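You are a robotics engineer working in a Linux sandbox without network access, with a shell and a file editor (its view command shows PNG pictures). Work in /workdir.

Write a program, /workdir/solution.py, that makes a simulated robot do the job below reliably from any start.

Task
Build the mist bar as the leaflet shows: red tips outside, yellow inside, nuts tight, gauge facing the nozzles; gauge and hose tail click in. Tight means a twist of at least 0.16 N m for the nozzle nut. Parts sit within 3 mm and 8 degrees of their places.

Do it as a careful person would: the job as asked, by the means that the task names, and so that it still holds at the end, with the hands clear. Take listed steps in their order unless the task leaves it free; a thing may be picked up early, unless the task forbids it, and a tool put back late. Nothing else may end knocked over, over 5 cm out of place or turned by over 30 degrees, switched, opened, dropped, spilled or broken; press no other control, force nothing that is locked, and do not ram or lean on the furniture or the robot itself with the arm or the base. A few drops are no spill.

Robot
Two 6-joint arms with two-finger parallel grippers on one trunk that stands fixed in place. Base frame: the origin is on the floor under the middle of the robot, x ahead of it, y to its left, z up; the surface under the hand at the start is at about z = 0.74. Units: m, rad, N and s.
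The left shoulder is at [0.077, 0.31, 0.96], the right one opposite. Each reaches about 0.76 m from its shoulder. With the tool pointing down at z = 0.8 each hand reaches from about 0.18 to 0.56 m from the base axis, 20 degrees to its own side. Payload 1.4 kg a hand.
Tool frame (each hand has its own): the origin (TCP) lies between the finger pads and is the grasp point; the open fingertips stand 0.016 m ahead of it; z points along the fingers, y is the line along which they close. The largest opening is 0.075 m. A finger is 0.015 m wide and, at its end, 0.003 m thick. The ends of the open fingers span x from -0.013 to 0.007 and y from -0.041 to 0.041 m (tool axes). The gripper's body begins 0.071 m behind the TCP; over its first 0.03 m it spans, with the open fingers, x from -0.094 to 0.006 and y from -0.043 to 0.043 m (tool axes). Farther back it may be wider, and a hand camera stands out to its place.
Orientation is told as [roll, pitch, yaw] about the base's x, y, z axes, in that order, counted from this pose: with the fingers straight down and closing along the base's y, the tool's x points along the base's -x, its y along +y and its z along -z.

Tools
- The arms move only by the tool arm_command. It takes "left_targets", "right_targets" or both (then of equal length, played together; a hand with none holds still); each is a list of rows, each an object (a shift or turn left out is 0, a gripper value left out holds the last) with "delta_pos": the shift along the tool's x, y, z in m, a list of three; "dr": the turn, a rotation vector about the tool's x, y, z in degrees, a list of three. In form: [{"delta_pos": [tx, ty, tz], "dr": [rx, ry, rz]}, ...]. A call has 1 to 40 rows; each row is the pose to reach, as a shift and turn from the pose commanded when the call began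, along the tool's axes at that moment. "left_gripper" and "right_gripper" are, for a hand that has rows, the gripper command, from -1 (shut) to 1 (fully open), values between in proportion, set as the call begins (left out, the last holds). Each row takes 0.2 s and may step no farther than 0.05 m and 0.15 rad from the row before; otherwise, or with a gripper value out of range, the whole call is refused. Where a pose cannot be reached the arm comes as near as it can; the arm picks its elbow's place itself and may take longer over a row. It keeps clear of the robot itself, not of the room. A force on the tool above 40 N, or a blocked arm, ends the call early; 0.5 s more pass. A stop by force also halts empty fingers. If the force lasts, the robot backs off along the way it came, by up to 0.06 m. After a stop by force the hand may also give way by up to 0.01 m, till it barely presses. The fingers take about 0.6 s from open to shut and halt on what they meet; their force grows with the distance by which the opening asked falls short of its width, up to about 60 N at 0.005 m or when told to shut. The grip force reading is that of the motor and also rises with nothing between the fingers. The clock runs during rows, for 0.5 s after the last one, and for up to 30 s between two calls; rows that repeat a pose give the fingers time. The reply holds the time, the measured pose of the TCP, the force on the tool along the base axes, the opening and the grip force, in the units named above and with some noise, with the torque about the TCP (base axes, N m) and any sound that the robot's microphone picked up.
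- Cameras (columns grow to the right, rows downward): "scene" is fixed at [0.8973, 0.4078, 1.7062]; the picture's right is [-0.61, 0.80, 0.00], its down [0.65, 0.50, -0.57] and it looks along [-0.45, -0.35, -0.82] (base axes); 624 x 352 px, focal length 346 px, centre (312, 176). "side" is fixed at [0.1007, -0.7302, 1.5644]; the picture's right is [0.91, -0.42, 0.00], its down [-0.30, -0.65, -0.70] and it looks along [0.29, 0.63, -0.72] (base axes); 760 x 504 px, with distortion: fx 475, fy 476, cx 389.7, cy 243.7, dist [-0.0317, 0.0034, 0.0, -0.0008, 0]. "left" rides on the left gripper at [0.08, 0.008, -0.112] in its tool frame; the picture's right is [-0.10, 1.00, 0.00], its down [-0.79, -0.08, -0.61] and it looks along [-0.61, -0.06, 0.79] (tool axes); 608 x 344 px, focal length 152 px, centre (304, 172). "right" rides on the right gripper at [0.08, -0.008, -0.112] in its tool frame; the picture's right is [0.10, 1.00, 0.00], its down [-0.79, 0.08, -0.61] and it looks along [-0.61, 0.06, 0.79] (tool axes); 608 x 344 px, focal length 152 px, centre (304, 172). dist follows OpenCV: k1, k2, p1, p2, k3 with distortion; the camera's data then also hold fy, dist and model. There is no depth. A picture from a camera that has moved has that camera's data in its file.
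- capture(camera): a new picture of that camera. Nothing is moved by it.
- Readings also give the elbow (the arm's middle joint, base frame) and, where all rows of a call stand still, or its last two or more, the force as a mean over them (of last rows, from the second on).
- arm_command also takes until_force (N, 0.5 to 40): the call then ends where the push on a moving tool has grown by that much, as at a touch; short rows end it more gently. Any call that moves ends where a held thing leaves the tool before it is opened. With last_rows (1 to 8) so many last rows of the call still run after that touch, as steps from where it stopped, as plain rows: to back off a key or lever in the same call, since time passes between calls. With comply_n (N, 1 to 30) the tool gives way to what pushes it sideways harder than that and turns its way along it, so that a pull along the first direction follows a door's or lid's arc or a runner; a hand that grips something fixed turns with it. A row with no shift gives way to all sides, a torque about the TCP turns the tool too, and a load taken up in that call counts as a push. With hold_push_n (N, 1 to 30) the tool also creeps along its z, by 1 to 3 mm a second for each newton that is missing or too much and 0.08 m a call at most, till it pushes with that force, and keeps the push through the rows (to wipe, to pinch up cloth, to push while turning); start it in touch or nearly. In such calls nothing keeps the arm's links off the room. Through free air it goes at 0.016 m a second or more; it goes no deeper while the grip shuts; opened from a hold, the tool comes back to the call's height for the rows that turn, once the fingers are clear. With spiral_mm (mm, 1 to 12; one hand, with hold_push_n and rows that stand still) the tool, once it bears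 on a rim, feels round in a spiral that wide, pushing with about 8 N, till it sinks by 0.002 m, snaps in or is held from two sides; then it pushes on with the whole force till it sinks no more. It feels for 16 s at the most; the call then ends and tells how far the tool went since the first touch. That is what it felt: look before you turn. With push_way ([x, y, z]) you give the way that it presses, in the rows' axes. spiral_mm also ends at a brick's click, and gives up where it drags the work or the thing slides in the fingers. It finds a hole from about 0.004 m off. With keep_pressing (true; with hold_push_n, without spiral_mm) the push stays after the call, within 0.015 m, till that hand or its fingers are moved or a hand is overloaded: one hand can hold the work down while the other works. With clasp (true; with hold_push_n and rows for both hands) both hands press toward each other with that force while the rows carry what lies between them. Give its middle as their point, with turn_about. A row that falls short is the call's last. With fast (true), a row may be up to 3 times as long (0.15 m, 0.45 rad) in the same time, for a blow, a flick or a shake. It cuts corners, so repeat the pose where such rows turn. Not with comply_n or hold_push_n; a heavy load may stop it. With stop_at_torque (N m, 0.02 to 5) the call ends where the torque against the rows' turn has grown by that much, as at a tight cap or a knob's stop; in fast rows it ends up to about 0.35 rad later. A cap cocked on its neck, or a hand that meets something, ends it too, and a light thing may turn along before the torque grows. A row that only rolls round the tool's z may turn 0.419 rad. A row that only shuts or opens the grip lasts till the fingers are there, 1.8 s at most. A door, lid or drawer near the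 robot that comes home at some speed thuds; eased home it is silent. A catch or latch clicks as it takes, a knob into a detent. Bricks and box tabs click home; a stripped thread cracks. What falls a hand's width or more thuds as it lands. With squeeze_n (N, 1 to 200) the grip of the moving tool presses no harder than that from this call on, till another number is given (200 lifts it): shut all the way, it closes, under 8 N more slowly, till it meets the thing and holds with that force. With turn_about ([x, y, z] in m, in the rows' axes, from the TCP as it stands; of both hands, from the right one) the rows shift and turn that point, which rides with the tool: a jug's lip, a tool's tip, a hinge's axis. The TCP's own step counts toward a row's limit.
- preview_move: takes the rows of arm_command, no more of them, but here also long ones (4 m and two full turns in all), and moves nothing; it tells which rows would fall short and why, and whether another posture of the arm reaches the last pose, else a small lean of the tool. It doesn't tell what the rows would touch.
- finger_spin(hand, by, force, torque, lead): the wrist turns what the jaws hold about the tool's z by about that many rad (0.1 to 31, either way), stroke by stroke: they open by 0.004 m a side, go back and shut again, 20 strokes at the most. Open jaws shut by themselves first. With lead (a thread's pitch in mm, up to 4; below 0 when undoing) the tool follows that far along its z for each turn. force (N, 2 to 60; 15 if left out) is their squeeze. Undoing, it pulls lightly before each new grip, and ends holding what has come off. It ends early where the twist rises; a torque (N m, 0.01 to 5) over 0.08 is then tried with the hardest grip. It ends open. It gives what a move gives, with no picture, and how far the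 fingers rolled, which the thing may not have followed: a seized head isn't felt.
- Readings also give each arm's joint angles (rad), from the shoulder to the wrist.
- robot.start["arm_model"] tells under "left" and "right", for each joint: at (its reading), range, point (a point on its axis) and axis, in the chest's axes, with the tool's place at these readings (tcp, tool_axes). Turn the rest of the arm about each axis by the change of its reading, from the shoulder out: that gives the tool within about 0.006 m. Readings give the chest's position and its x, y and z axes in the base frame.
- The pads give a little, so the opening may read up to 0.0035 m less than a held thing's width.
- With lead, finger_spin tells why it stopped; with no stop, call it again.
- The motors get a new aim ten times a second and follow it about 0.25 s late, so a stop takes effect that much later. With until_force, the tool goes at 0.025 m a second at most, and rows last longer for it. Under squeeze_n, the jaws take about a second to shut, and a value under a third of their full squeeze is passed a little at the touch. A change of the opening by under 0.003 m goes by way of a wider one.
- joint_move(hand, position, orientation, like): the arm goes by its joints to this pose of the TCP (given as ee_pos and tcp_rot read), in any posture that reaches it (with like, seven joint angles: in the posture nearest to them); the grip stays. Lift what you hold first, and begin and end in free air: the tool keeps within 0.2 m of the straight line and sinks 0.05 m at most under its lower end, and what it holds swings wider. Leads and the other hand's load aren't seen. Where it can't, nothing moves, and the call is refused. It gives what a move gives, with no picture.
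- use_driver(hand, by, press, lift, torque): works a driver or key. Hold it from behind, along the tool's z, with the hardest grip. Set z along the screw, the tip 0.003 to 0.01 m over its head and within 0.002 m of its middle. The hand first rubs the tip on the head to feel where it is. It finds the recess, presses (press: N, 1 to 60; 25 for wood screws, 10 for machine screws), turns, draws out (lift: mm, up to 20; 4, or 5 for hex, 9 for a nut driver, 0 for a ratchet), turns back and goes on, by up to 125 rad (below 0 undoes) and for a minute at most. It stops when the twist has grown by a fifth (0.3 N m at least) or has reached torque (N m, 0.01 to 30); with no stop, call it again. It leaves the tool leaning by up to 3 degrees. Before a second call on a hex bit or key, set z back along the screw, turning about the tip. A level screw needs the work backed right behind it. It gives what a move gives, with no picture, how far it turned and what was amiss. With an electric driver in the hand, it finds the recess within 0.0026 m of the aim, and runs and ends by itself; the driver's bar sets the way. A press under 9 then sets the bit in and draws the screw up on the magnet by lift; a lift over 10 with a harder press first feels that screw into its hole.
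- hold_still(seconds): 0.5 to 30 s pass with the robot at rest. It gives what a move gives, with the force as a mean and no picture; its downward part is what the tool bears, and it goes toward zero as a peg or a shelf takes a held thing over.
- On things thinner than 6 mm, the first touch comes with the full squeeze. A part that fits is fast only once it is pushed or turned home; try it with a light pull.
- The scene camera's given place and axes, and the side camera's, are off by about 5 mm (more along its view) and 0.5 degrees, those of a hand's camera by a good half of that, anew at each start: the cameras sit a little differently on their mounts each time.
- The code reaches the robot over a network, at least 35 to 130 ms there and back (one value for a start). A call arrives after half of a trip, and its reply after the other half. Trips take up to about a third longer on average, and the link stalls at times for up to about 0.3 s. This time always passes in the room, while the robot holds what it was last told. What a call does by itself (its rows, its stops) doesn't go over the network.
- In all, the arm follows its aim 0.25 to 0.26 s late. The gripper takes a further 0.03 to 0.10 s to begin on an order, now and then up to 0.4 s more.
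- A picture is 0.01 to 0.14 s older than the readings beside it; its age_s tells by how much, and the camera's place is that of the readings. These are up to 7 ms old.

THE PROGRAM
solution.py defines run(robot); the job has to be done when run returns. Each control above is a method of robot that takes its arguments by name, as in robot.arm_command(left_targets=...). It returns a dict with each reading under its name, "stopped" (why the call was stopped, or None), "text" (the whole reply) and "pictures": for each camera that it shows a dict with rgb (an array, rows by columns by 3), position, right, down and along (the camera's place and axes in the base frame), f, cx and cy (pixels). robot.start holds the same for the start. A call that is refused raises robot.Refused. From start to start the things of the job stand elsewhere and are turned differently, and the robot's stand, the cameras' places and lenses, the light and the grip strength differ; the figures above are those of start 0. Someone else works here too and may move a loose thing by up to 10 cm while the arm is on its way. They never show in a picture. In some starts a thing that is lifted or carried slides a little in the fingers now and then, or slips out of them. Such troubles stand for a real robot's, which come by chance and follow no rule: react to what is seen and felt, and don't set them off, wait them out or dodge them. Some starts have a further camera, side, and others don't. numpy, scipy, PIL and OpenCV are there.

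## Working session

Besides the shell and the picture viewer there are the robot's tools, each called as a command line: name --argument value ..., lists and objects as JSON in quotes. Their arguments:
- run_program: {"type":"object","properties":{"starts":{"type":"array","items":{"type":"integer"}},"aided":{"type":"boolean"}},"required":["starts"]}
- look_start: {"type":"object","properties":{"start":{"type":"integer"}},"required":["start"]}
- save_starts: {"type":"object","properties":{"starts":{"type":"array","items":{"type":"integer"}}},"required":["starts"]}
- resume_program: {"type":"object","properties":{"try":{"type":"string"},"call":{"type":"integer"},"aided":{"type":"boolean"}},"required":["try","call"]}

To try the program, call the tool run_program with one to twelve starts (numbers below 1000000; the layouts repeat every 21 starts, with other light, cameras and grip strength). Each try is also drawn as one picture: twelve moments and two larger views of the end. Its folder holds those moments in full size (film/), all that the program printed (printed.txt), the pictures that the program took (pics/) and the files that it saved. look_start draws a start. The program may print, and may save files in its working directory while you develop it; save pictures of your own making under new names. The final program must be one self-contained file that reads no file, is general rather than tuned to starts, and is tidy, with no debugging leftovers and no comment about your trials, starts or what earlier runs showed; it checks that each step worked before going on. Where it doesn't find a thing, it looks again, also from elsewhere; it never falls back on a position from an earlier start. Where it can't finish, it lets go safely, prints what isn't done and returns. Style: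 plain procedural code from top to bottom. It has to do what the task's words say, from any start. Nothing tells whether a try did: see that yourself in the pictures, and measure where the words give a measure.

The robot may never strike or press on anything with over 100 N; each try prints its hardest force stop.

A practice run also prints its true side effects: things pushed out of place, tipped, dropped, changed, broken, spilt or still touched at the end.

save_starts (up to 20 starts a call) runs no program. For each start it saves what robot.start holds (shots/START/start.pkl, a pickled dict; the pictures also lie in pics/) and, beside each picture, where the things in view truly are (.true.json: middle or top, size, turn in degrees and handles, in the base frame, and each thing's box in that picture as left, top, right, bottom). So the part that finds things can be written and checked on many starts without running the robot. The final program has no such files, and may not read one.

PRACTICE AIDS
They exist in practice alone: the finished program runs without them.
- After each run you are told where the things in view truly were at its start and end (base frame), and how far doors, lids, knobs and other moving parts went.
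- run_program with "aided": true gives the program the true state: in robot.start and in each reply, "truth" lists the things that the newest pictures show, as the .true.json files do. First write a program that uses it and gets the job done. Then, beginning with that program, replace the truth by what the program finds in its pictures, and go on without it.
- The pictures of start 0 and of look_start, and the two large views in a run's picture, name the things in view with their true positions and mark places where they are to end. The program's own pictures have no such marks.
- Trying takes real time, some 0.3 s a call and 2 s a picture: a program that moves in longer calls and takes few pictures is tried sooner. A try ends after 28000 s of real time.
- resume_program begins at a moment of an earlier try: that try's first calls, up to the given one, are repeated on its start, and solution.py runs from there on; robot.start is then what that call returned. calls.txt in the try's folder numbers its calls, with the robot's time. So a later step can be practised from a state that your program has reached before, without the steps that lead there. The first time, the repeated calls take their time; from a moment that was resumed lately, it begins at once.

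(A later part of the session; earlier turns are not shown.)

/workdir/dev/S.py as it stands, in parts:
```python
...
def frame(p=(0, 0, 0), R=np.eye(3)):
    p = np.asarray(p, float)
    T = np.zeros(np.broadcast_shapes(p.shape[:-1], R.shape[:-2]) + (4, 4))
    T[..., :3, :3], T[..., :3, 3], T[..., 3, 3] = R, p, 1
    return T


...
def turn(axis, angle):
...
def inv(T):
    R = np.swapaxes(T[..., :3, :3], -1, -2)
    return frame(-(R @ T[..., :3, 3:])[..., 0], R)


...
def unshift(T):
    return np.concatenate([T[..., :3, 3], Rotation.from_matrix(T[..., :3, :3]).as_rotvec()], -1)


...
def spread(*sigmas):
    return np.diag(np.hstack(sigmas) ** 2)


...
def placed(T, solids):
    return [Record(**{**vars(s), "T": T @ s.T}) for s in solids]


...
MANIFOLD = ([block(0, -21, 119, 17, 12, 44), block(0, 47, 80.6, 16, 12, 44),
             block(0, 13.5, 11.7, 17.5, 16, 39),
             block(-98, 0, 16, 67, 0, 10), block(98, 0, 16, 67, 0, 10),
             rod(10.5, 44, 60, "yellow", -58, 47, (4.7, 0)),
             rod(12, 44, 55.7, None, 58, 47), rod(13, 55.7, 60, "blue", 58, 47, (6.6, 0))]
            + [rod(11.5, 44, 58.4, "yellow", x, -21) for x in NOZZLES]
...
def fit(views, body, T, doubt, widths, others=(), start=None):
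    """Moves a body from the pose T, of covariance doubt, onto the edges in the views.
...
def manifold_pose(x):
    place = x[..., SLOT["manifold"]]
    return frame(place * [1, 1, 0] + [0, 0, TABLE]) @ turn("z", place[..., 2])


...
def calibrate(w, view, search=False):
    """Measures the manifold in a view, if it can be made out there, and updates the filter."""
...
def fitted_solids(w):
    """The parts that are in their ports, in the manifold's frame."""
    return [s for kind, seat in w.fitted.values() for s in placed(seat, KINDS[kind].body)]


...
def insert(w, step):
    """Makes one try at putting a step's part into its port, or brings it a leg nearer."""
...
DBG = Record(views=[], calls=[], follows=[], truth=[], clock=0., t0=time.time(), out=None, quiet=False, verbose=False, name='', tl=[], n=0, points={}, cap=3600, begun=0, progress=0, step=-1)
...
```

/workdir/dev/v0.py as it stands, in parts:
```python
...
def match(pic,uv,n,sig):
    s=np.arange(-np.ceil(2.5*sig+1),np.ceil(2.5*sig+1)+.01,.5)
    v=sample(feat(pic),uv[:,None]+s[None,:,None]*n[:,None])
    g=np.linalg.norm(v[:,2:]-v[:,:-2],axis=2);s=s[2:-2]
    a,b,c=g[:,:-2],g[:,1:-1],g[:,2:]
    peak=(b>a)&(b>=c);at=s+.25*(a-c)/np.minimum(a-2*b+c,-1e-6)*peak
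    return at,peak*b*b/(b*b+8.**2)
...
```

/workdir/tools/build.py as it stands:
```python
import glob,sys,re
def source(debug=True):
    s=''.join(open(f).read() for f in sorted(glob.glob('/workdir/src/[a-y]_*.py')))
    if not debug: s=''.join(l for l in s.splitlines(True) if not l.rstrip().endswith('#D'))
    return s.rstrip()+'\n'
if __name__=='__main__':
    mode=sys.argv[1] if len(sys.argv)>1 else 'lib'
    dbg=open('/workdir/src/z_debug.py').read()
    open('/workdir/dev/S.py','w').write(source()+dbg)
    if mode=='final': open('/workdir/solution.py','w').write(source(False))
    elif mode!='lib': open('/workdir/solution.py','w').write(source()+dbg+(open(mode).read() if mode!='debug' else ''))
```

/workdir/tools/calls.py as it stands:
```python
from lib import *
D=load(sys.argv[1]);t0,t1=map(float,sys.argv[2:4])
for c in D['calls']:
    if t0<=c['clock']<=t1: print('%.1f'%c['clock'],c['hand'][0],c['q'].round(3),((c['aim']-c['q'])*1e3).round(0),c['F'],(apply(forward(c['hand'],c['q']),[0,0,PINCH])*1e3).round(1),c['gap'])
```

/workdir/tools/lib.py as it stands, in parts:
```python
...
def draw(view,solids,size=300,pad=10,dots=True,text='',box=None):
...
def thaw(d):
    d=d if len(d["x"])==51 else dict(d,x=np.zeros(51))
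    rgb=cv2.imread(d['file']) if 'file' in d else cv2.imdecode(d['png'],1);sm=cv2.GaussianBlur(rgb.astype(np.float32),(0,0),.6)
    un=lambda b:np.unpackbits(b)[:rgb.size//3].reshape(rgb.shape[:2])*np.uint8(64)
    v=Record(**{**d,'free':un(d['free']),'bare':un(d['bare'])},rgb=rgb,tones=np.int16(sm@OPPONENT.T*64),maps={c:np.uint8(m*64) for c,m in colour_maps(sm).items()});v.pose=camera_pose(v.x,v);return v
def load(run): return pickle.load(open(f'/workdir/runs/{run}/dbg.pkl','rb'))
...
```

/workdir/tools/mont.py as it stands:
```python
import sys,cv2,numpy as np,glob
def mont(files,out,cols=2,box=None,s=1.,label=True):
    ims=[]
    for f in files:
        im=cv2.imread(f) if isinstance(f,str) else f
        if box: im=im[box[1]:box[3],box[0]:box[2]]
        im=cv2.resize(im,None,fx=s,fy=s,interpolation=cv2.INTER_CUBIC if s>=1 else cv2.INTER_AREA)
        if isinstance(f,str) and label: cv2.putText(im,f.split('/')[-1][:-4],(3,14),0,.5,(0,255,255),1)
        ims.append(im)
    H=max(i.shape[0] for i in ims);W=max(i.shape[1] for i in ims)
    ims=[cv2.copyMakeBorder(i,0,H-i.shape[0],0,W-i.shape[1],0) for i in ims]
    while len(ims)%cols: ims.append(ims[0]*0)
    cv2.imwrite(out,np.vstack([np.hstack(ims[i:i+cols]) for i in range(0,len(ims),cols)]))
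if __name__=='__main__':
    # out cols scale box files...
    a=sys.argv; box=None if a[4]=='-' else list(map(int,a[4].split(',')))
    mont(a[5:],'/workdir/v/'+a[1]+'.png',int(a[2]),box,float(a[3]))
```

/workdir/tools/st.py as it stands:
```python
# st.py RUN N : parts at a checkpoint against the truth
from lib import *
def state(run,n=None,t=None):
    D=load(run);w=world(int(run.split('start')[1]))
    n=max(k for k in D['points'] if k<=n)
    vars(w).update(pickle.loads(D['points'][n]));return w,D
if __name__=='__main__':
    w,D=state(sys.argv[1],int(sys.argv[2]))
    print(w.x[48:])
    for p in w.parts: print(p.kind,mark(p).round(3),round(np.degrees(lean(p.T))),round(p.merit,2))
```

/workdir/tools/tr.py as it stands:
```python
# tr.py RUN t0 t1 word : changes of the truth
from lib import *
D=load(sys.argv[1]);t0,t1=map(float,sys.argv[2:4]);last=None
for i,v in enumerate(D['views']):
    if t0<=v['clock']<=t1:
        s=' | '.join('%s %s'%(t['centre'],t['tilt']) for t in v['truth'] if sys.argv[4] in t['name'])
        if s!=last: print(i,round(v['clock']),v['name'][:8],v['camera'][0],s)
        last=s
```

```bash
cd /workdir; cat > /tmp/t.py <<'E'
import sys; sys.path.insert(0,'/workdir/tools')
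from st import *
w,D=state('030_start79',1119); ims=[]; DBG.verbose=True
for t in (1919,1981,1992,2003,2056,2066,2076,2325):
    i=int(np.argmin([abs(v['clock']-t) for v in D['views']])); v=thaw(D['views'][i]); w.x=v.x.copy(); w.P=v.P.astype(float); w.fitted=v.fitted; DBG.clock=t
    m=[t for t in v.truth if 'manif' in t['name']]; print(v.x[48:],m[0]['centre'],np.radians(m[0]['yaw']))
    T=manifold_pose(w.x)
    calibrate(w,v,True)
    ims.append(draw(v,placed(T if v.manifold is None else v.manifold,MANIFOLD),400,text=str(t)))
mont(ims,'v/a.png',4)
E
python tools/build.py; python /tmp/t.py
```

```text
[ 0.5147 -0.1033  1.5497] [0.519, -0.106, 0.775] 1.5533430342749532
1919      try 0.29 453 0.37 [  1.2  -6.   -0.3 -13.5  -4.2  -2.3] False False
1919      try 0.55 428 0.51 [ 4.  -8.8  2.5  3.4 -7.6  1.9] True False
1919    cal right 0.55 428 [ 4.  -8.8  2.5  3.4 -7.6  1.9] MOVED chi 122
[ 0.524  -0.1004  1.5515] [0.525, -0.096, 0.775] 1.4835298641951802
1981      try 0.24 405 0.35 [ 0.3 -1.6 -0.5 -2.8  2.5 -4.4] False False
1981      try 0.24 411 0.36 [  1.   -0.5  -0.4  -4.1  -2.1 -63.3] False False
1981    cal right none
[ 0.524  -0.1004  1.5515] [0.525, -0.096, 0.775] 1.4835298641951802
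1992      try 0.31 724 0.67 [  3.5   0.8  -1.2   3.4 -18.1 -14.6] False False
1992      try 0.40 736 0.69 [  5.4   2.4  -0.4   4.1   0.6 -66.5] True False
1992      try 0.27 578 0.69 [  4.9  -0.   -0.7 -63.    9.1 -72.3] True True
1992    cal right 0.40 736 [  5.4   2.4  -0.4   4.1   0.6 -66.5] MOVED chi 137
[ 0.5221 -0.0949  1.4852] [0.525, -0.096, 0.775] 1.4835298641951802
2003      try 0.27 432 0.38 [  0.4  -4.8  -0.4  -7.8  -2.6 -10.3] False False
2003      try 0.52 413 0.50 [  6.4  -7.1   1.7   5.5 -10.5   2.6] True False
2003    cal right 0.52 413 [  6.4  -7.1   1.7   5.5 -10.5   2.6] MOVED chi 72
[ 0.5302 -0.0902  1.4886] [0.532, -0.082, 0.775] 1.4311699866353502
2056      try 0.23 403 0.35 [ -1.9  -1.1   0.9  -1.6   1.7 -11. ] False False
2056      try 0.30 399 0.43 [  2.8  -0.1   0.4  -1.5  -4.2 -51.1] False False
2056    cal right none
[ 0.5302 -0.0902  1.4886] [0.532, -0.082, 0.775] 1.4311699866353502
2066      try 0.27 721 0.63 [  3.7   0.9  -1.    3.6 -16.8  -7.9] False False
2066      try 0.30 726 0.68 [  7.1   0.1  -1.3   5.7  -2.2 -52.3] True False
2066      try 0.25 597 0.71 [  8.2   1.5  -0.4 -58.2   7.5 -64.5] True True
2066      try 0.28 598 0.69 [   6.1  -38.5   -0.2    1.9  -19.7 3070.6] True True
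2066    cal right none
[ 0.5302 -0.0902  1.4886] [0.532, -0.082, 0.775] 1.4311699866353502
2076      try 0.26 397 0.35 [ -1.1  -1.1   0.4  -0.7   1.3 -24.4] False False
2076      try 0.29 397 0.36 [  0.1  -0.2   0.1  -2.1  -0.8 -42.9] False False
2076    cal right none
[ 0.5304 -0.089   1.4614] [0.532, -0.082, 0.775] 1.4311699866353502
2325      try 0.28 388 0.39 [  0.6  -0.2   0.2   0.2   1.3 -16.1] False False
2325      try 0.32 383 0.47 [  3.5  -0.7   1.1  -4.2  -8.5 -20.3] False False
2325    cal right 0.32 383 [  3.5  -0.7   1.1  -4.2  -8.5 -20.3]  chi 19
```

View /workdir/v/a.png

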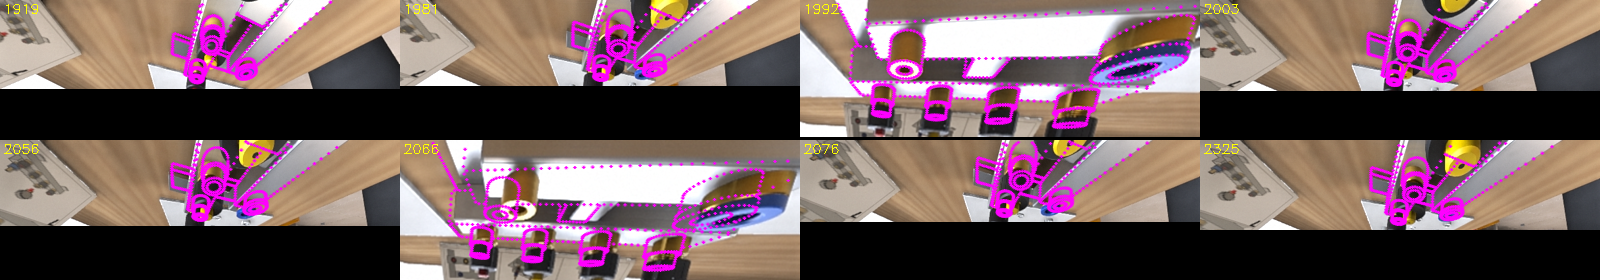

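```bash
cd /workdir; cat > /tmp/t.py <<'E'
import sys; sys.path.insert(0,'/workdir/tools')
from st import *
w,D=state('030_start79',1119); ims=[]
for t in (1910,1919,2003):
    i=int(np.argmin([abs(v['clock']-t) for v in D['views']])); v=thaw(D['views'][i]); w.x=v.x.copy(); w.P=v.P.astype(float); w.fitted=v.fitted; DBG.clock=t
    T=manifold_pose(w.x); print(v.q, v.x[18:36])
    for st in (T,T@frame([.004,-.009,.002])):
        f=fit([v],MANIFOLD,st,spread([.01]*3,[.06]*3),(4,3,2,1.2,.7,.7),placed(st,fitted_solids(w)))
        cam=T@inv(f.T)@v.pose
        print(t,round(f.score,2),(unshift(inv(T)@f.T)*1e3).round(1),'cam move',((cam-v.pose)[:3,3]*1e3).round(1),(unshift(cam@inv(v.pose))[3:]*1e3).round(1))
    ims.append(draw(v,placed(f.T,MANIFOLD+fitted_solids(w)),800,text=str(t),box=(0,0,608,344)))
    ims.append(draw(v,placed(T,MANIFOLD+fitted_solids(w)),800,text=str(t),box=(0,0,608,344),dots=False))
mont(ims[2:],'v/a.png',2)
E
python /tmp/t.py
```

```text
[0.6367 0.8858 1.0103 0.6912 0.5275 0.6727] [-0.0114  0.0258 -0.0084  0.0797 -0.0718  0.0613  0.0123 -0.0062 -0.0024 -0.0076 -0.018  -0.0001 -0.0005  0.      0.0018 -0.0036  0.0081 -0.0158]
1910 0.47 [ -0.6   0.6   0.8 -12.7  -2.2  -0.5] cam move [2.8 0.9 0.2] [-1.9 12.8  0.5]
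1910 0.26 [ -0.7  -2.1  -2.5  71.7 -19.8  31.9] cam move [-10.8   7.5  -6.8] [-21.2 -71.2 -31.9]
[ 0.4561  1.1795  0.4525  1.2316 -0.5244 -1.3173] [-0.0115  0.0257 -0.0083  0.0796 -0.072   0.0618  0.0123 -0.0062 -0.0023 -0.0078 -0.018  -0.0001 -0.0006  0.      0.0018 -0.0036  0.0084 -0.0163]
1919 0.56 [ 3.6 -9.2  3.   5.4 -6.6  5.2] cam move [-10.3  -2.6  -2.5] [-6.7 -5.2 -5.2]
1919 0.6 [ 3.7 -9.1  2.9  2.5 -7.   4.3] cam move [-9.7 -2.5 -2.5] [-7.  -2.3 -4.3]
[ 0.4351  1.2019  0.465   1.1507 -0.6001 -1.2365] [-0.0114  0.0263 -0.0086  0.0795 -0.072   0.0619  0.0122 -0.0062 -0.0023 -0.0078 -0.0183 -0.0001 -0.0006  0.      0.0018 -0.0036  0.0085 -0.0162]
2003 0.34 [  3.7  -1.5  -2.9 -55.4 -70.9 -64.9] cam move [10.5 10.1  2.5] [-65.9  61.2  64.9]
2003 0.59 [ 5.7 -8.1  2.9  4.6 -4.8  9.5] cam move [-9.6 -4.6 -2.4] [-5.2 -4.1 -9.5]
```

View /workdir/v/a.png

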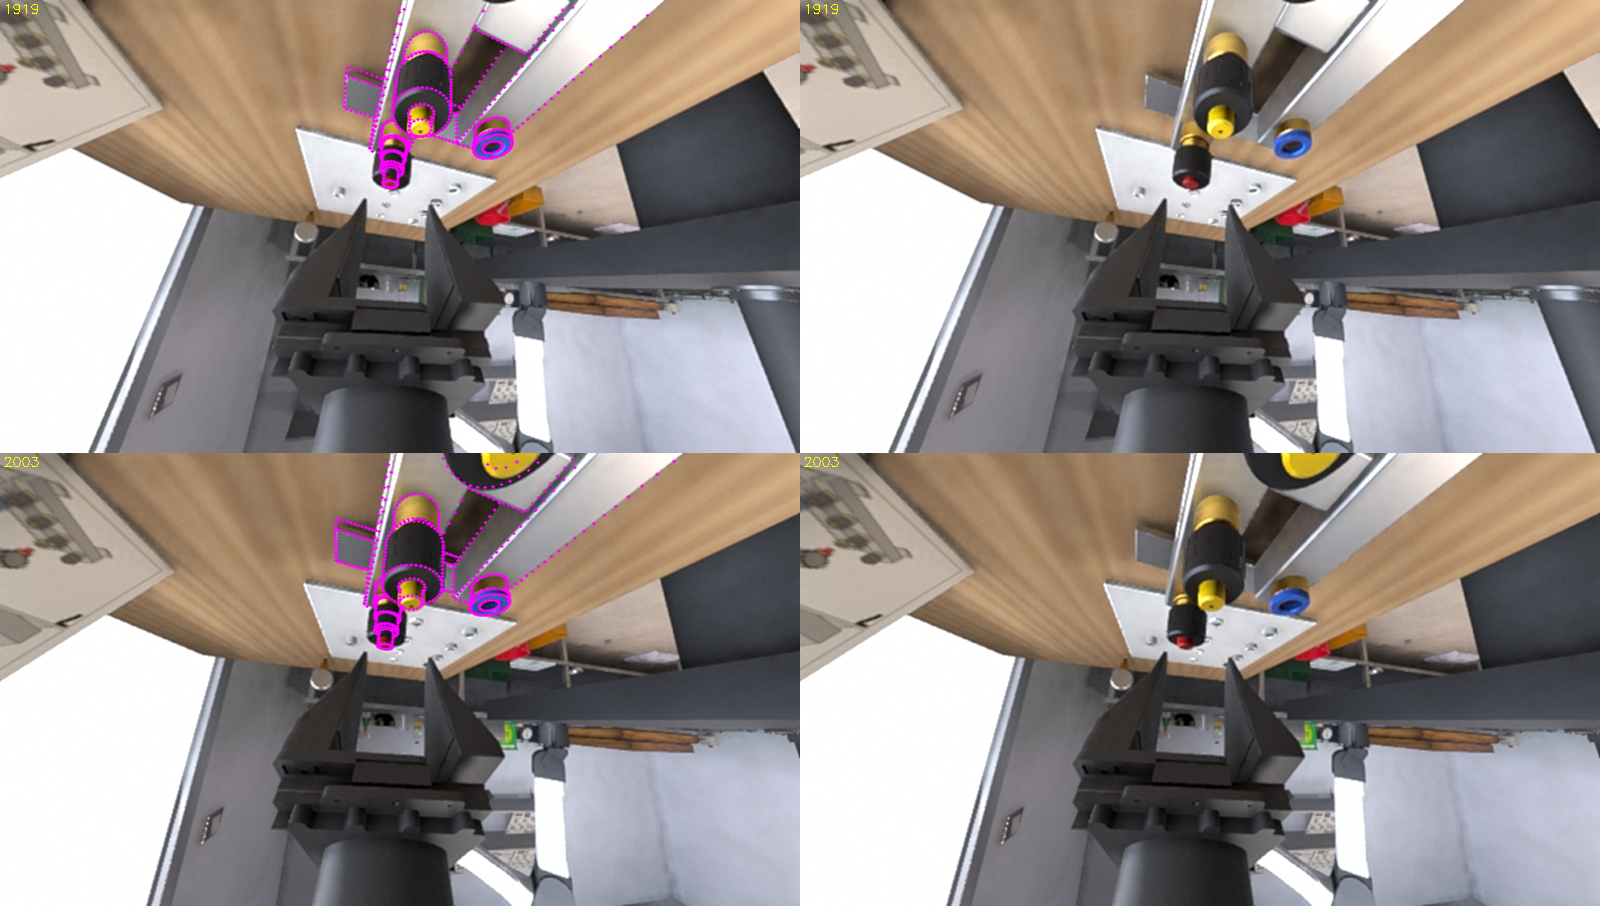

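```bash
cd /workdir; cat > tools/resid.py <<'E'
import sys,glob,re; sys.path.insert(0,'/workdir/tools')
from lib import *
rows=[]
for r in sorted(sum([glob.glob('/workdir/runs/%s_start*/dbg.pkl'%a) for a in sys.argv[1:]],[])):
    run=r.split('/')[-2]; D=load(run); V=D['views']; C=np.array([v['clock'] for v in V])
    for l in open('/workdir/runs/%s/out.txt'%run):
        m=re.match(r'\s*(\d+)\s+cal (left|right) (\S+) (\d+) \[(.*)\] (MOVED)? chi (\d+)',l)
        if not m or int(m[1])<260: continue
        v=V[np.argmin(abs(C-int(m[1])))]
        if v['camera']!=m[2] or v['name']=='survey': continue
        st=np.array(m[5].split(),float); R=turn('z',v['x'][50]-v['q'][0])[:3,:3]
        rows.append((run,int(m[1]),m[2],v['name'],v['q'],R@st[:3],R@st[3:],int(m[7]),float(m[3])))
print(len(rows))
for r in rows:
    if r[7]>45: print(r[0],r[1],r[2][0],r[3][:7],r[4].round(2),r[5].round(0),r[6].round(0),r[7],r[8])
Q=np.array([r[4] for r in rows]);E=np.array([r[5] for r in rows])
for a,b in zip([.4,.5,.6,.7,.9,1.2,1.6],[.5,.6,.7,.9,1.2,1.6,3]):
    for lo,hi in ((-3,-.9),(-.9,.9),(.9,3)):
        s=(Q[:,2]>a)&(Q[:,2]<=b)&(Q[:,5]>lo)&(Q[:,5]<hi)
        if s.any(): print(a,b,lo,s.sum(),np.median(E[s],0).round(1),np.percentile(abs(E[s]),90,0).round(1))
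E
python tools/resid.py 028 030 | sed 's/  */ /g'
```

```text
2437
028_start38 519 l approac [-0.08 0.92 1.63 -0.31 0.61 0.49] [-1. -7. 0.] [ 0. 1. 41.] 249 0.57
028_start38 525 l approac [-0.08 0.92 1.63 -0.31 0.61 0.49] [-1. -7. 1.] [-2. 4. 71.] 582 0.55
028_start38 529 l regard [-0.08 0.92 1.63 -0.32 0.61 0.49] [-0. -3. 1.] [-0. 3. 89.] 794 0.55
030_start46 1150 l tighten [-0.69 1.24 0.44 1.09 -0.79 -1.1 ] [-6. -0. 0.] [ 1. 0. -55.] 302 0.43
030_start79 1919 r tighten [ 0.46 1.18 0.45 1.23 -0.52 -1.32] [10. -0. 2.] [ 8. -0. 2.] 122 0.55
030_start79 1992 r look_fr [ 0.56 0.33 2.17 -0.25 0.8 0.51] [ 1. 6. -0.] [ 2. 4. -66.] 137 0.4
030_start79 2003 r tighten [ 0.44 1.2 0.46 1.15 -0.6 -1.24] [9. 2. 2.] [12. -0. 3.] 72 0.52
030_start79 2334 r seen_se [ 0.43 0.98 0.97 0.65 -0.59 -0.93] [2. 8. 0.] [ 5. -2. -14.] 68 0.56
0.4 0.5 -3 17 [ 0.3 -0.3 1.1] [7.3 1.5 2. ]
0.4 0.5 -0.9 2 [1.6 0.4 1.5] [1.8 1.2 1.8]
0.4 0.5 0.9 3 [ 1.4 -0.1 0. ] [2.8 0.6 0.4]
0.5 0.6 -3 38 [ 0.6 -0. 0.8] [1.9 1.4 1.5]
0.5 0.6 -0.9 40 [ 0.4 -0.1 0.6] [1.3 1.3 1.5]
0.5 0.6 0.9 3 [0.3 0.4 0.9] [0.7 0.4 1. ]
0.6 0.7 -3 29 [0.2 0.1 0.6] [2.4 1.6 1.3]
0.6 0.7 -0.9 42 [ 0.4 -0.1 0.5] [1.9 1.9 1.6]
0.6 0.7 0.9 12 [-0. -0.2 0.8] [1.6 1.5 1.3]
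0.7 0.9 -3 37 [0.5 0. 0.3] [1.1 1.2 1. ]
0.7 0.9 -0.9 212 [0.2 0.2 0.4] [1.3 1.8 1.6]
0.7 0.9 0.9 32 [-0.3 -0.5 0.6] [1.1 2.1 1.2]
0.9 1.2 -3 72 [ 0.1 0.1 -0.2] [0.9 1.4 0.8]
0.9 1.2 -0.9 501 [-0. 0.1 0.2] [1.2 1.5 1.4]
0.9 1.2 0.9 66 [-0.2 -0.6 0.1] [1.2 1.4 1.2]
1.2 1.6 -3 50 [-0.2 -0. -0.2] [0.9 1.5 0.7]
1.2 1.6 -0.9 416 [0. 0.1 0.2] [1.2 1.6 1.2]
1.2 1.6 0.9 35 [-0.2 -0.8 0.1] [1.9 2.1 0.8]
1.6 3 -3 43 [-0.3 -0.1 -0.6] [1.4 1.1 1.4]
1.6 3 -0.9 751 [-0.1 0.2 -0.2] [1.2 1.5 1.3]
1.6 3 0.9 36 [-0.6 -0.4 -0.4] [1.8 1.5 1.1]
```

```bash
cd /workdir; python tools/calls.py 030_start56 1565 1625 | sed 's/  */ /g' | cut -c1-170 | head -24; echo; python tools/calls.py 030_start46 1090 1150 | sed 's/  */ /g'| head -24
```

```text
1565.3 l [-0.297 1.205 0.648 0.601 0.705 0.605] [ 2. -19. -11. 13. -1. 0.] [-0.5, -0.6, -1.5] [637.8 22.9 846.8] 0.0441
1573.2 l [-0.593 1.192 0.669 0.586 -0.73 -0.722] [ -4. 17. -4. 4. -10. -7.] [0.0, 0.5, 0.4] [641.7 24.8 850.7] 0.0441
1576.2 l [-0.595 1.227 0.727 0.497 -0.738 -0.722] [ -2. 13. 12. -12. -3. 5.] [0.2, -0.3, 0.6] [641.5 24.5 818.7] 0.0441
1577.6 l [-0.595 1.229 0.724 0.506 -0.74 -0.723] [ 2. 3. -7. -1. 1. -1.] [-7.0, 4.2, 0.1] [640.5 25.5 817.7] 0.0273
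1580.8 l [-0.298 1.221 0.739 0.497 0.702 0.626] [ 7. 22. -19. -2. 16. -9.] [-3.0, 2.1, 0.3] [637.1 23.3 815.4] 0.0273
1582.1 l [-0.298 1.221 0.738 0.498 0.702 0.625] [ 2. 6. -10. 6. -0. -0.] [-4.4, 1.0, 0.6] [636.8 23.4 815.3] 0.0441
1586.2 l [-0.594 1.218 0.75 0.473 -0.737 -0.719] [ -3. 21. -28. 27. -3. -11.] [-1.2, 0.4, 0.1] [642.2 24.9 818.4] 0.0441
1587.4 l [-0.594 1.217 0.75 0.474 -0.738 -0.718] [ 2. 7. -11. 9. 1. -3.] [1.9, -1.2, 0.4] [642.2 25.1 819. ] 0.0281
1590.8 l [-0.298 1.226 0.734 0.487 0.703 0.608] [ 7. 19. -16. 9. 15. 9.] [-10.8, 3.8, 1.2] [638.5 22.3 815.2] 0.0281
1592.1 l [-0.298 1.227 0.725 0.497 0.702 0.608] [ 2. 5. -2. -1. 1. -1.] [-4.5, 1.0, 0.1] [638.6 22.5 816.8] 0.0441
1596.2 l [-0.594 1.216 0.748 0.482 -0.726 -0.718] [ -3. 24. -27. 20. -13. -12.] [1.5, -0.6, 0.5] [641.2 23.6 818.7] 0.0441
1597.9 l [-0.594 1.222 0.729 0.498 -0.732 -0.717] [ 2. 1. 7. -7. 5. -3.] [3.4, -2.3, 1.9] [641.6 24.5 820.4] 0.0273
1600.5 l [-0.367 1.007 1.21 0.016 0.339 0.213] [ 7. 26. -22. 11. 15. 4.] [-6.3, 1.6, 0.6] [640.4 22.8 817.2] 0.0273
1601.7 l [-0.333 1.065 1.077 0.158 0.509 0.369] [ 6. 26. -19. 6. 13. 0.] [-1.4, 0.4, -0.1] [639.7 22.5 817.4] 0.0273
1602.8 l [-0.305 1.166 0.859 0.377 0.662 0.549] [ 6. 27. -26. 12. 11. 0.] [-7.7, 1.5, 0.5] [638.6 22.4 817. ] 0.0273
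1603.7 l [-0.298 1.216 0.751 0.475 0.705 0.614] [ 6. 31. -34. 20. 13. 4.] [-8.5, 2.1, 0.3] [638.5 22.5 817. ] 0.0273
1604.9 l [-0.298 1.215 0.745 0.478 0.707 0.613] [ 2. 8. -6. 6. -2. -1.] [-2.8, 0.2, 0.4] [639.2 22.1 819.3] 0.0441
1609.2 l [-0.594 1.224 0.74 0.485 -0.732 -0.718] [ -3. 19. -21. 16. -8. -14.] [-4.2, 3.8, 0.8] [641.3 24.8 816.6] 0.0441
1610.4 l [-0.594 1.228 0.734 0.49 -0.731 -0.722] [ 2. 3. -5. 4. -2. 1.] [3.2, -1.2, 0.2] [641.4 24.3 815.9] 0.0283
1611.5 l [-0.568 1.096 1.028 0.204 -0.595 -0.532] [ 7. -7. -6. 8. 12. 5.] [5.1, -3.9, 0.7] [641.8 24.8 815.5] 0.0283
1612.5 l [-0.536 1.03 1.173 0.05 -0.441 -0.382] [ 7. -10. 3. -2. 20. 15.] [5.2, -4.3, 0.3] [642.1 25.1 815.3] 0.0283
1613.6 l [-0.499 0.992 1.26 -0.043 -0.262 -0.239] [ 7. -10. 5. -5. 15. 14.] [1.6, -1.0, 1.1] [641.6 23.7 814.6] 0.0283
1614.6 l [-0.459 0.976 1.296 -0.082 -0.086 -0.11 ] [ 7. -10. 7. -9. 20. 16.] [-0.4, -0.7, 0.9] [641.7 23.9 814.2] 0.0283
1615.7 l [-0.419 0.981 1.286 -0.07 0.105 0.025] [ 7. 15. -14. 5. 12. 10.] [-7.5, 3.8, 1.6] [640.2 22.6 813. ] 0.0283

1092.1 l [-0.695 1.232 0.662 0.903 -0.792 -1.1 ] [ -2. 7. -34. 16. -10. 1.] [-1.0, 0.5, -1.0] [567.2 5.7 806.9] 0.044
1093.3 l [-0.695 1.232 0.67 0.878 -0.788 -1.102] [ 3. -1. -14. 29. -5. 3.] [0.9, 0.0, 0.2] [569.9 2.6 805.6] 0.0281
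1097.6 l [-0.351 1.201 0.71 0.87 0.798 1.163] [ 8. 14. -51. 19. 52. -7.] [-9.2, 1.1, -2.7] [571.4 7.6 811.8] 0.0278
1098.8 l [-0.351 1.204 0.707 0.865 0.796 1.163] [ 3. -3. -4. 8. 0. 2.] [4.0, -0.9, 0.7] [573. 7.3 811.5] 0.044
1104.0 l [-0.695 1.229 0.597 0.943 -0.794 -1.092] [-2. 7. 11. -8. -9. -5.] [1.4, -0.1, 0.6] [572.4 2. 826.6] 0.044
1105.2 l [-0.694 1.226 0.608 0.963 -0.807 -1.088] [ 2. 1. -16. -18. 12. -3.] [-1.2, 0.7, 0.2] [568.7 8.6 825. ] 0.0274
1109.4 l [-0.351 1.177 0.7 0.884 0.833 1.156] [ 9. 37. -37. 1. 17. 0.] [-7.3, 1.9, 0.9] [570.5 1.9 831. ] 0.0274
1110.8 l [-0.351 1.183 0.707 0.88 0.832 1.156] [ 3. -8. -13. 6. -1. 2.] [-0.6, -0.5, -0.8] [569.3 2.8 825.6] 0.044
1115.8 l [-0.695 1.223 0.616 0.929 -0.799 -1.094] [-2. 11. -4. 3. -4. -4.] [-5.2, 6.9, 0.0] [572.5 2.8 825.4] 0.044
1117.3 l [-0.695 1.234 0.586 0.979 -0.807 -1.091] [ 3. -13. 26. -50. 7. -2.] [4.5, -5.8, 2.0] [568.6 7.7 826.3] 0.0281
1121.6 l [-0.348 1.176 0.714 0.878 0.837 1.144] [ 6. 37. -47. 3. 13. 12.] [-4.2, 0.3, 0.1] [568.8 3.6 827.7] 0.0278
1122.9 l [-0.348 1.182 0.723 0.874 0.836 1.143] [ 3. -8. -14. 5. 0. 3.] [2.7, -0.5, -0.4] [566.7 4.5 821.4] 0.044
1127.9 l [-0.695 1.226 0.614 0.926 -0.795 -1.09 ] [-2. 8. 2. 2. -6. -7.] [1.8, -2.1, 0.6] [572.7 2. 824.1] 0.044
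1129.1 l [-0.693 1.226 0.611 0.957 -0.804 -1.085] [ 1. -2. -0. -31. 9. -5.] [4.1, -5.8, 1.9] [569.2 8.2 824.3] 0.0278
1133.3 l [-0.349 1.168 0.731 0.858 0.838 1.143] [ 6. 45. -61. 20. 11. 14.] [-8.1, 0.7, -0.5] [569.7 2.6 828.3] 0.0274
1134.5 l [-0.349 1.172 0.747 0.849 0.839 1.144] [ 3. -6. -19. 9. -1. -0.] [8.7, -3.2, -0.8] [567.5 3.4 821.7] 0.0444
1135.8 l [-0.349 1.17 0.764 0.837 0.838 1.142] [ 0. 2. -17. 12. 0. 2.] [2.6, -1.0, -0.8] [566.1 3.9 818.1] 0.0444
1137.0 l [-0.349 1.17 0.764 0.838 0.838 1.142] [ 3. -3. -3. -1. 1. 1.] [-3.0, 1.4, -1.2] [566. 4. 817.9] 0.0444
1138.8 l [-0.349 1.147 0.67 0.955 0.838 1.143] [ 4. -11. -17. 9. 1. 6.] [-1.4, 0.0, -0.6] [565.5 4.2 852.9] 0.0444
1148.1 l [-0.68 1.217 0.502 1.07 -0.777 -1.078] [ -2. 26. -62. 23. -8. -2.] [-1.2, 1.7, -1.3] [570.2 12. 853.7] 0.0444
```

```bash
cd /workdir; for r in 030_start53 030_start60 030_start44 030_start43 030_start48 030_start57; do echo == $r; tools/g $r 0 1800 "NOT|GONE|LOST|BLOCKER|TIGHT|REFUSED|thud|SLID|set down|stop|reach|MISSING" | cut -c1-120; done; python tools/tr.py 030_start53 0 2600 hose; ls -d runs/*_start11 runs/*_start32;  python tools/tr.py 028_start32 0 2600 hose 2>/dev/null ||  python tools/tr.py 024_start32 0 2600 hose
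```

```text
== 030_start53
 328 GONE strainer [0.6516 0.4717 0.7757] False
1239 NOT TAKEN nut [0.6515 -0.1222 0.7543] False
1239 BLOCKER hose tail [0.5971 -0.0988 0.7719] 15.986795756692421
1293 LOST hose tail 0.0227
== 030_start60
 350 GONE strainer [0.4001 0.2511 0.7668] False
 518 set down err [1.3 5.5 -0.6] tilt 83 yaw 60.0
 780 set down err [-1.3 0.4 -0.3] tilt 103 yaw -131.0
== 030_start44
 345 held 0.70 0.81 0.70 [-0.2 -0. -0. 5.1] [0.2 -0.3 0.4 8.7] 0.0163 SLID err [-0.3 2. 1.] tilt 0 yaw -23.0
 401 held 0.52 0.62 0.31 [-0.8 0. 0.1 -0.3] [-0.9 -0. 1.3 -14.1] 0.0163 SLID err [-1.6 -0.4 1.4] tilt 82 yaw -89.0
 404 held 0.49 0.61 0.78 [0.2 0. 0. -0.5] [0.8 -0.2 0.9 205.3] 0.0155 SLID err [-0.2 -0. 1.6] tilt 82 yaw -89.0
 430 held 0.62 0.76 0.90 [-0.4 0. -0.1 0.4] [-0.1 0.1 0. 58.8] 0.0155 SLID err [2.6 2.1 0.2] tilt 11 yaw 90.0
 596 set down err [-2.4 12.4 0.5] tilt 0 yaw 125.0
== 030_start43
 628 held 0.41 0.54 0.58 [0. 0.2 -0.1 1.6] [0.1 0.2 0. 47.7] 0.0116 SLID err [-4. 1.3 -0.2] tilt 1 yaw 15.0
== 030_start48
 671 NOT TAKEN yellow tip [0.6818 -0.0387 0.7507] False
 695 NOT TAKEN yellow tip [0.682 -0.0389 0.7507] False
== 030_start57
0 16 survey l [0.597, -0.095, 0.776] 0
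177 1233 approach r [0.598, -0.095, 0.776] 0
186 1311 look_fro r [0.641, -0.066, 0.76] 90
238 1866 regard r [0.422, -0.034, 0.779] 90
239 1880 look_fro r [0.419, -0.035, 0.76] 90
244 1912 regard r [0.415, -0.04, 0.776] 91
245 1924 regard r [0.561, 0.137, 0.838] 1
246 1933 regard r [0.562, 0.136, 0.819] 1
247 1940 seen_sea r [0.563, 0.137, 0.814] 0
runs/018_start11
runs/024_start32
0 13 survey l [0.597, -0.095, 0.776] 0
17 71 survey s 
22 126 look_fro r [0.597, -0.095, 0.776] 0
24 133 look_fro r 
26 153 look_fro l [0.597, -0.095, 0.776] 0
28 165 look_fro l 
29 172 look_fro l [0.597, -0.095, 0.776] 0
32 217 look_fro l 
39 244 regard l [0.597, -0.095, 0.776] 0
44 271 look_fro l 
47 285 survey l [0.597, -0.095, 0.776] 0
52 302 survey l 
54 311 survey r [0.597, -0.095, 0.776] 0
61 335 survey r 
71 400 regard l [0.597, -0.095, 0.776] 0
75 420 look_fro l 
76 425 look_fro l [0.597, -0.095, 0.776] 0
82 451 regard l 
87 478 look_fro l [0.597, -0.095, 0.776] 0
88 483 take l 
93 500 regard l [0.597, -0.095, 0.776] 0
98 526 look_fro l 
104 546 regard l [0.597, -0.095, 0.776] 0
107 564 look_fro l 
109 574 look_fro l [0.597, -0.095, 0.776] 0
110 579 take l 
115 594 regard l [0.597, -0.095, 0.776] 0
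119 619 look_fro l 
121 629 take l [0.597, -0.095, 0.776] 0
130 670 look_fro l 
131 675 look_fro l [0.597, -0.095, 0.776] 0
140 711 look_fro l 
142 721 look_fro l [0.597, -0.095, 0.776] 0
150 762 look_fro l 
155 901 look_fro l [0.597, -0.095, 0.776] 0
157 911 look_fro l 
158 918 survey l [0.597, -0.095, 0.776] 0
160 925 survey l 
161 928 survey l [0.597, -0.095, 0.776] 0
165 942 survey l 
166 948 survey r [0.597, -0.095, 0.776] 0
168 955 survey r 
169 958 survey r [0.597, -0.095, 0.776] 0
239 1585 survey r 
242 1618 look_fro l [0.597, -0.095, 0.776] 0
248 1647 survey l 
249 1650 survey l [0.597, -0.095, 0.776] 0
251 1656 survey l 
252 1660 survey l [0.597, -0.095, 0.776] 0
254 1667 survey l 
256 1677 survey r [0.597, -0.095, 0.776] 0
263 1700 survey r 
266 1731 look_fro l [0.597, -0.095, 0.776] 0
272 1759 survey l 
273 1762 survey l [0.597, -0.095, 0.776] 0
274 1766 survey l 
275 1769 survey l [0.597, -0.095, 0.776] 0
279 1783 survey l 
280 1789 survey r [0.597, -0.095, 0.776] 0
335 2037 survey r 
```

```bash
cd /workdir; tools/g 030_start53 1180 1360 "." "nudge|refine|dial|twist|held|push" | head -50; echo;  tools/g 030_start53 290 400 "." "nudge|refine|dial|twist|held|push|fingers" | head -14; echo; tools/g 030_start60 290 430 "." "nudge|refine|dial|twist|held|push|fingers" | head -20; python tools/tr.py 030_start60 200 400 strainer | cut -c1-170 | head; echo; tools/g 030_start48 630 730 "." "refine|dial|twist|push|fingers" | head -40
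```

```text
1181 turned 1111 True
1192 seated? 0.53 0.79 [-0.2 -0.6 0.2 -31.2 13. 0.1] TRUE [0. -0. -0.] tilt 0 yaw 1.0
1192 STEP 10 nut call 588
1192 route nut right tilt 42 cost 2.9 3.7 slant 0.0 side 6 
1213 locate nut 1.30 0.52 0.82 92 err [6.4 -0.6 -4.9] tilt 0 yaw -7.0
1213 route nut right tilt -60 cost 20.5 27.1 slant -0.22 side 7 VIA [0.406 0.148 0.754] 90
1226 take 0 [2.3 -1.2 -33.3] err [5.3 -1.6 -6.5] tilt 0 yaw -7.0
1229 take 1 [-1.1 -0.8 -7.7] err [5.3 -2.5 -5.3] tilt 0 yaw -7.0
1231 take 2 [-2.4 -1.5 -7.3] err [4.3 -4.4 -5.1] tilt 0 yaw -7.0
1233 take 3 [-2.4 -1.4 -6.9] err [4.2 -5. -4.9] tilt 0 yaw -7.0
1234 take 4 [-2.3 -0.9 -6.9] err [4.5 -4.8 -4.5] tilt 0 yaw -7.0
1236 take 5 [-2. -1.2 -6.9] err [4.2 -5.2 -4.7] tilt 0 yaw -7.0
1239 NOT TAKEN nut [0.6515 -0.1222 0.7543] False
1239 STEP 10 nut call 607
1239 BLOCKER hose tail [0.5971 -0.0988 0.7719] 15.986795756692421
1239 route hose tail right tilt 40 cost 0.0 0.0 slant 0.0 side 2 
1250 locate hose tail 1.39 0.63 0.82 179 err [-2.3 -1.6 -9.1] tilt 0 yaw 52.0
1250 route hose tail right tilt 156 cost 1.3 1.3 slant 0.0 side 4 
1259 take 0 [2.2 0.1 -38.6] err [-1.6 -1.7 -9.3] tilt 0 yaw 52.0
1263 MOVING [8. 1.4 2.1 -2.7 4.5 5.5]
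1264 MOVING [8. 1.7 1.9 -2.8 4.5 5.5]
1265 MOVING [7.8 1.7 2.1 -2.9 6.2 5.8]
1266 MOVING [7.7 1.5 2. -3.3 5. 6.]
1267 MOVING [7.5 0.8 2.7 -2.9 5.1 5.9]
1269 take 1 [1.1 -0.1 0.4] err [-1.4 -1.1 -9.1] tilt 0 yaw 52.0
1272 MOVING [8. 1.5 1.9 -2.8 4.1 7.]
1273 MOVING [8. 1.5 1.8 -2.8 4.1 7.]
1274 MOVING [8. 1.4 1.8 -2.6 4.1 7.]
1275 MOVING [8. 1.4 1.8 -2.6 4.2 7.]
1276 MOVING [8. 1.4 1.8 -2.6 4.2 7.]
1277 take 2 [0.8 1.1 2.1] err [-1.7 0.7 -8.8] tilt 0 yaw 52.0
1280 MOVING [7.4 0.9 2.6 -2. 5.2 6.5]
1282 MOVING [7.4 0.7 2.7 -1.8 5.2 6.4]
1283 MOVING [7.6 0.8 2.5 -1.9 5.2 6.4]
1284 MOVING [7.6 0.7 2.5 -1.8 4.4 6.2]
1285 MOVING [7.6 0.7 2.5 -1.9 4.4 6.2]
1286 take 3 [1.1 0.9 1.5] err [-2. 1.9 -8.6] tilt 0 yaw 52.0
1290 gap 0.0234 0.0225 [0.5 0.5 27.]
1293 bring cost inf
1293 bring cost inf
1293 bring cost inf
1293 LOST hose tail 0.0227
1298 STEP 10 nut call 657
1298 route nut right tilt -45 cost 16.0 22.2 slant -0.02 side 8 VIA [0.424 -0.038 0.748] 0
1317 locate nut 1.40 0.61 0.91 1 err [-1. -2.2 1.7] tilt 0 yaw -7.0
1317 route nut right tilt 42 cost 1.6 2.4 slant 0.0 side 5 
1322 take 0 [1.5 1.5 -25.8] err [-0.9 -1.5 1.5] tilt 0 yaw -7.0
1325 take 1 [-0. 1. -1.6] err [-1.6 -1.4 1.5] tilt 0 yaw -7.0
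1328 take 2 [-0.4 0.2 -0.8] err [-1.5 -1.6 2.1] tilt 0 yaw -7.0
1333 gap 0.0288 0.028 [0.4 0.2 13.6]

 292 dip aim [-0. -0. 25.] foot [-1.5 -0.4 29.] TRUE [1.1 -0.3 28.5] tilt 0 yaw -75.0
 303 foot 0 [-1.9 0.1 9.6] in 0.99 TRUE [0.1 -1.2 8.5] tilt 1 yaw -75.0
 313 seated? 0.80 0.86 [0.5 -0.6 0.2 -12.5 -14.2 0.3] TRUE [0.1 -0.3 0.5] tilt 0 yaw -75.0
 313 STEP 1 strainer call 112
 313 route strainer left tilt 35 cost 0.2 0.6 slant 0.0 side 2 
 323 locate strainer 0.06 0.07 0.00 0 err [151.7 192.2 -37.8] tilt 0 yaw -75.0
 328 locate strainer 0.05 0.07 0.00 1 err [152.7 191.2 -37.4] tilt 0 yaw -75.0
 328 GONE strainer [0.6516 0.4717 0.7757] False

 291 take 0 [0.2 0.1 -19.7] err [-0.6 0.4 1.6] tilt 0 yaw -95.0
 294 take 1 [1.6 0.3 -0.4] err [-0.5 1.2 1.5] tilt 0 yaw -95.0
 300 take 2 [0.8 0.3 -1.] err [-0.4 1.2 1.4] tilt 0 yaw -95.0
 304 gap 0.0165 0.0165 [-1.4 -0.1 27.]
 307 bring cost 0.4
 313 dip aim [-0. -0. 25.] foot [0.2 0.9 30.8] TRUE [0.3 -1.2 29.5] tilt 1 yaw -118.0
 320 foot 0 [-1.5 0.6 8.2] in 0.99 TRUE [0.3 0.8 7.5] tilt 1 yaw -118.0
 330 seated? 0.76 0.87 [-0.4 -0.5 0.4 -10.7 19.7 0.3] TRUE [0.3 0.8 0.5] tilt 0 yaw -118.0
 330 STEP 1 strainer call 110
 330 route strainer left tilt 20 cost 0.0 0.2 slant 0.0 side 34 
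 344 locate strainer 0.06 0.07 0.00 0 err [98.2 0.1 9.1] tilt 83 yaw 89.0
 350 locate strainer 0.07 0.07 0.00 0 err [98.6 0.2 8.] tilt 83 yaw 89.0
 350 GONE strainer [0.4001 0.2511 0.7668] False
 429 furniture 1 2 13
 429 parts 13 h1.5@0.327,0.192/0 n1.7@0.564,-0.091/0 s1.6@0.490,0.402/0 n1.6@0.290,-0.160/0 n1.6@0.324,0.078/0 y1.6@0.288,0.537/0 
 429 STEP 1 strainer call 152
 429 route strainer left tilt -80 cost 3.1 10.8 slant 0.0 side 8 VIA [0.355 0.601 0.746] 83
26 205 look_fro l [0.405, 0.196, 0.755] 0 | [0.634, 0.542, 0.755] 0 | [0.492, 0.397, 0.763] 0 | [0.403, 0.248, 0.755] 0
37 304 regard l [0.405, 0.196, 0.756] 1 | [0.634, 0.542, 0.755] 0 | [0.492, 0.397, 0.763] 0 | [0.403, 0.248, 0.755] 0
38 307 regard l [0.405, 0.197, 0.78] 1 | [0.634, 0.542, 0.755] 0 | [0.492, 0.397, 0.763] 0 | [0.403, 0.248, 0.755] 0
39 313 regard l [0.549, 0.038, 0.833] 1 | [0.634, 0.542, 0.755] 0 | [0.492, 0.397, 0.763] 0 | [0.403, 0.248, 0.755] 0
40 320 regard l [0.547, 0.038, 0.811] 1 | [0.634, 0.542, 0.755] 0 | [0.492, 0.397, 0.763] 0 | [0.403, 0.248, 0.755] 0
41 325 seen_sea l [0.547, 0.038, 0.804] 0 | [0.634, 0.542, 0.755] 0 | [0.492, 0.397, 0.763] 0 | [0.403, 0.248, 0.755] 0
43 338 look_fro l [0.547, 0.038, 0.804] 0 | [0.634, 0.542, 0.755] 0 | [0.492, 0.397, 0.763] 0 | [0.306, 0.247, 0.748] 83

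 634 seated? 0.64 0.79 [-0.9 0.3 -0.6 93.7 -10.1 0.2] TRUE [-0.6 -0.2 -0.] tilt 0 yaw -39.0
 634 STEP 7 yellow tip call 310
 634 route yellow tip right tilt 48 cost 1.1 2.0 slant 0.0 side 4 
 656 locate yellow tip 1.64 0.76 0.89 1 err [-0.1 0. 1.5] tilt 0 yaw 3.0
 656 route yellow tip right tilt 48 cost 0.5 1.4 slant 0.0 side 4 
 661 take 0 [1.1 0.1 -16.] err [1. -0.7 1.5] tilt 0 yaw 3.0
 663 take 1 [0.8 1.4 2.] err [0.2 0.2 1.5] tilt 0 yaw 3.0
 665 nudge 2 [-0.4 0.2 -0.5] [-3.2 -3.8 -1.7]
 665 take 2 [-0.7 0.2 0.5] err [0.3 0.4 1.7] tilt 0 yaw 3.0
 668 gap 0.0163 0.011 [-1.1 -1. 14.9]
 671 NOT TAKEN yellow tip [0.6818 -0.0387 0.7507] False
 671 STEP 7 yellow tip call 327
 671 route yellow tip right tilt 46 cost 2.2 3.0 slant 0.0 side 3 
 679 locate yellow tip 1.62 0.74 0.89 0 err [0.2 -0.4 1.7] tilt 0 yaw 7.0
 679 route yellow tip right tilt 46 cost 2.1 2.9 slant 0.0 side 3 
 683 take 0 [0.2 -0.3 -15.6] err [0.5 -0.2 1.7] tilt 0 yaw 7.0
 685 take 1 [0.4 1.6 2.6] err [0.4 0. 1.5] tilt 0 yaw 7.0
 688 nudge 2 [0.2 -0.4 0.3] [-3.2 -2. -3.2]
 688 take 2 [-0. -0.3 1.] err [0.5 0.2 1.7] tilt 0 yaw 7.0
 691 gap 0.0163 0.011 [1. 0.7 14.1]
 695 NOT TAKEN yellow tip [0.682 -0.0389 0.7507] False
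 695 STEP 7 yellow tip call 342
 695 route yellow tip right tilt 50 cost 3.1 4.1 slant 0.0 side 5 
 703 locate yellow tip 1.61 0.73 0.89 1 err [0.4 -1.1 1.9] tilt 0 yaw -1.0
 703 route yellow tip right tilt 50 cost 2.8 3.9 slant 0.0 side 5 
 707 take 0 [-0. -0.3 -20.3] err [1.1 -2.5 2.3] tilt 0 yaw -1.0
 710 take 1 [-1.9 0.2 -2.8] err [0.7 -2.7 2.4] tilt 0 yaw -1.0
 718 nudge 8 [2.3 0.4 8.2] [-0.2 -4.5 -1.8]
 718 take 2 [2. 0.1 9.1] err [1.1 -2.8 2.8] tilt 0 yaw -1.0
 719 take 3 [-0.3 0.6 0.5] err [0.2 -2.2 3.3] tilt 0 yaw -1.0
 723 gap 0.0112 0.011 [1.4 0.1 24.4]
 726 held 0.67 0.67 0.82 [-0.3 0.1 0.1 3.6] [-0.3 -0. 0.6 112.3] 0.0103 err [-0.2 -1.5 3.8] tilt 1 yaw -3.0
 726 bring cost 0.2
```

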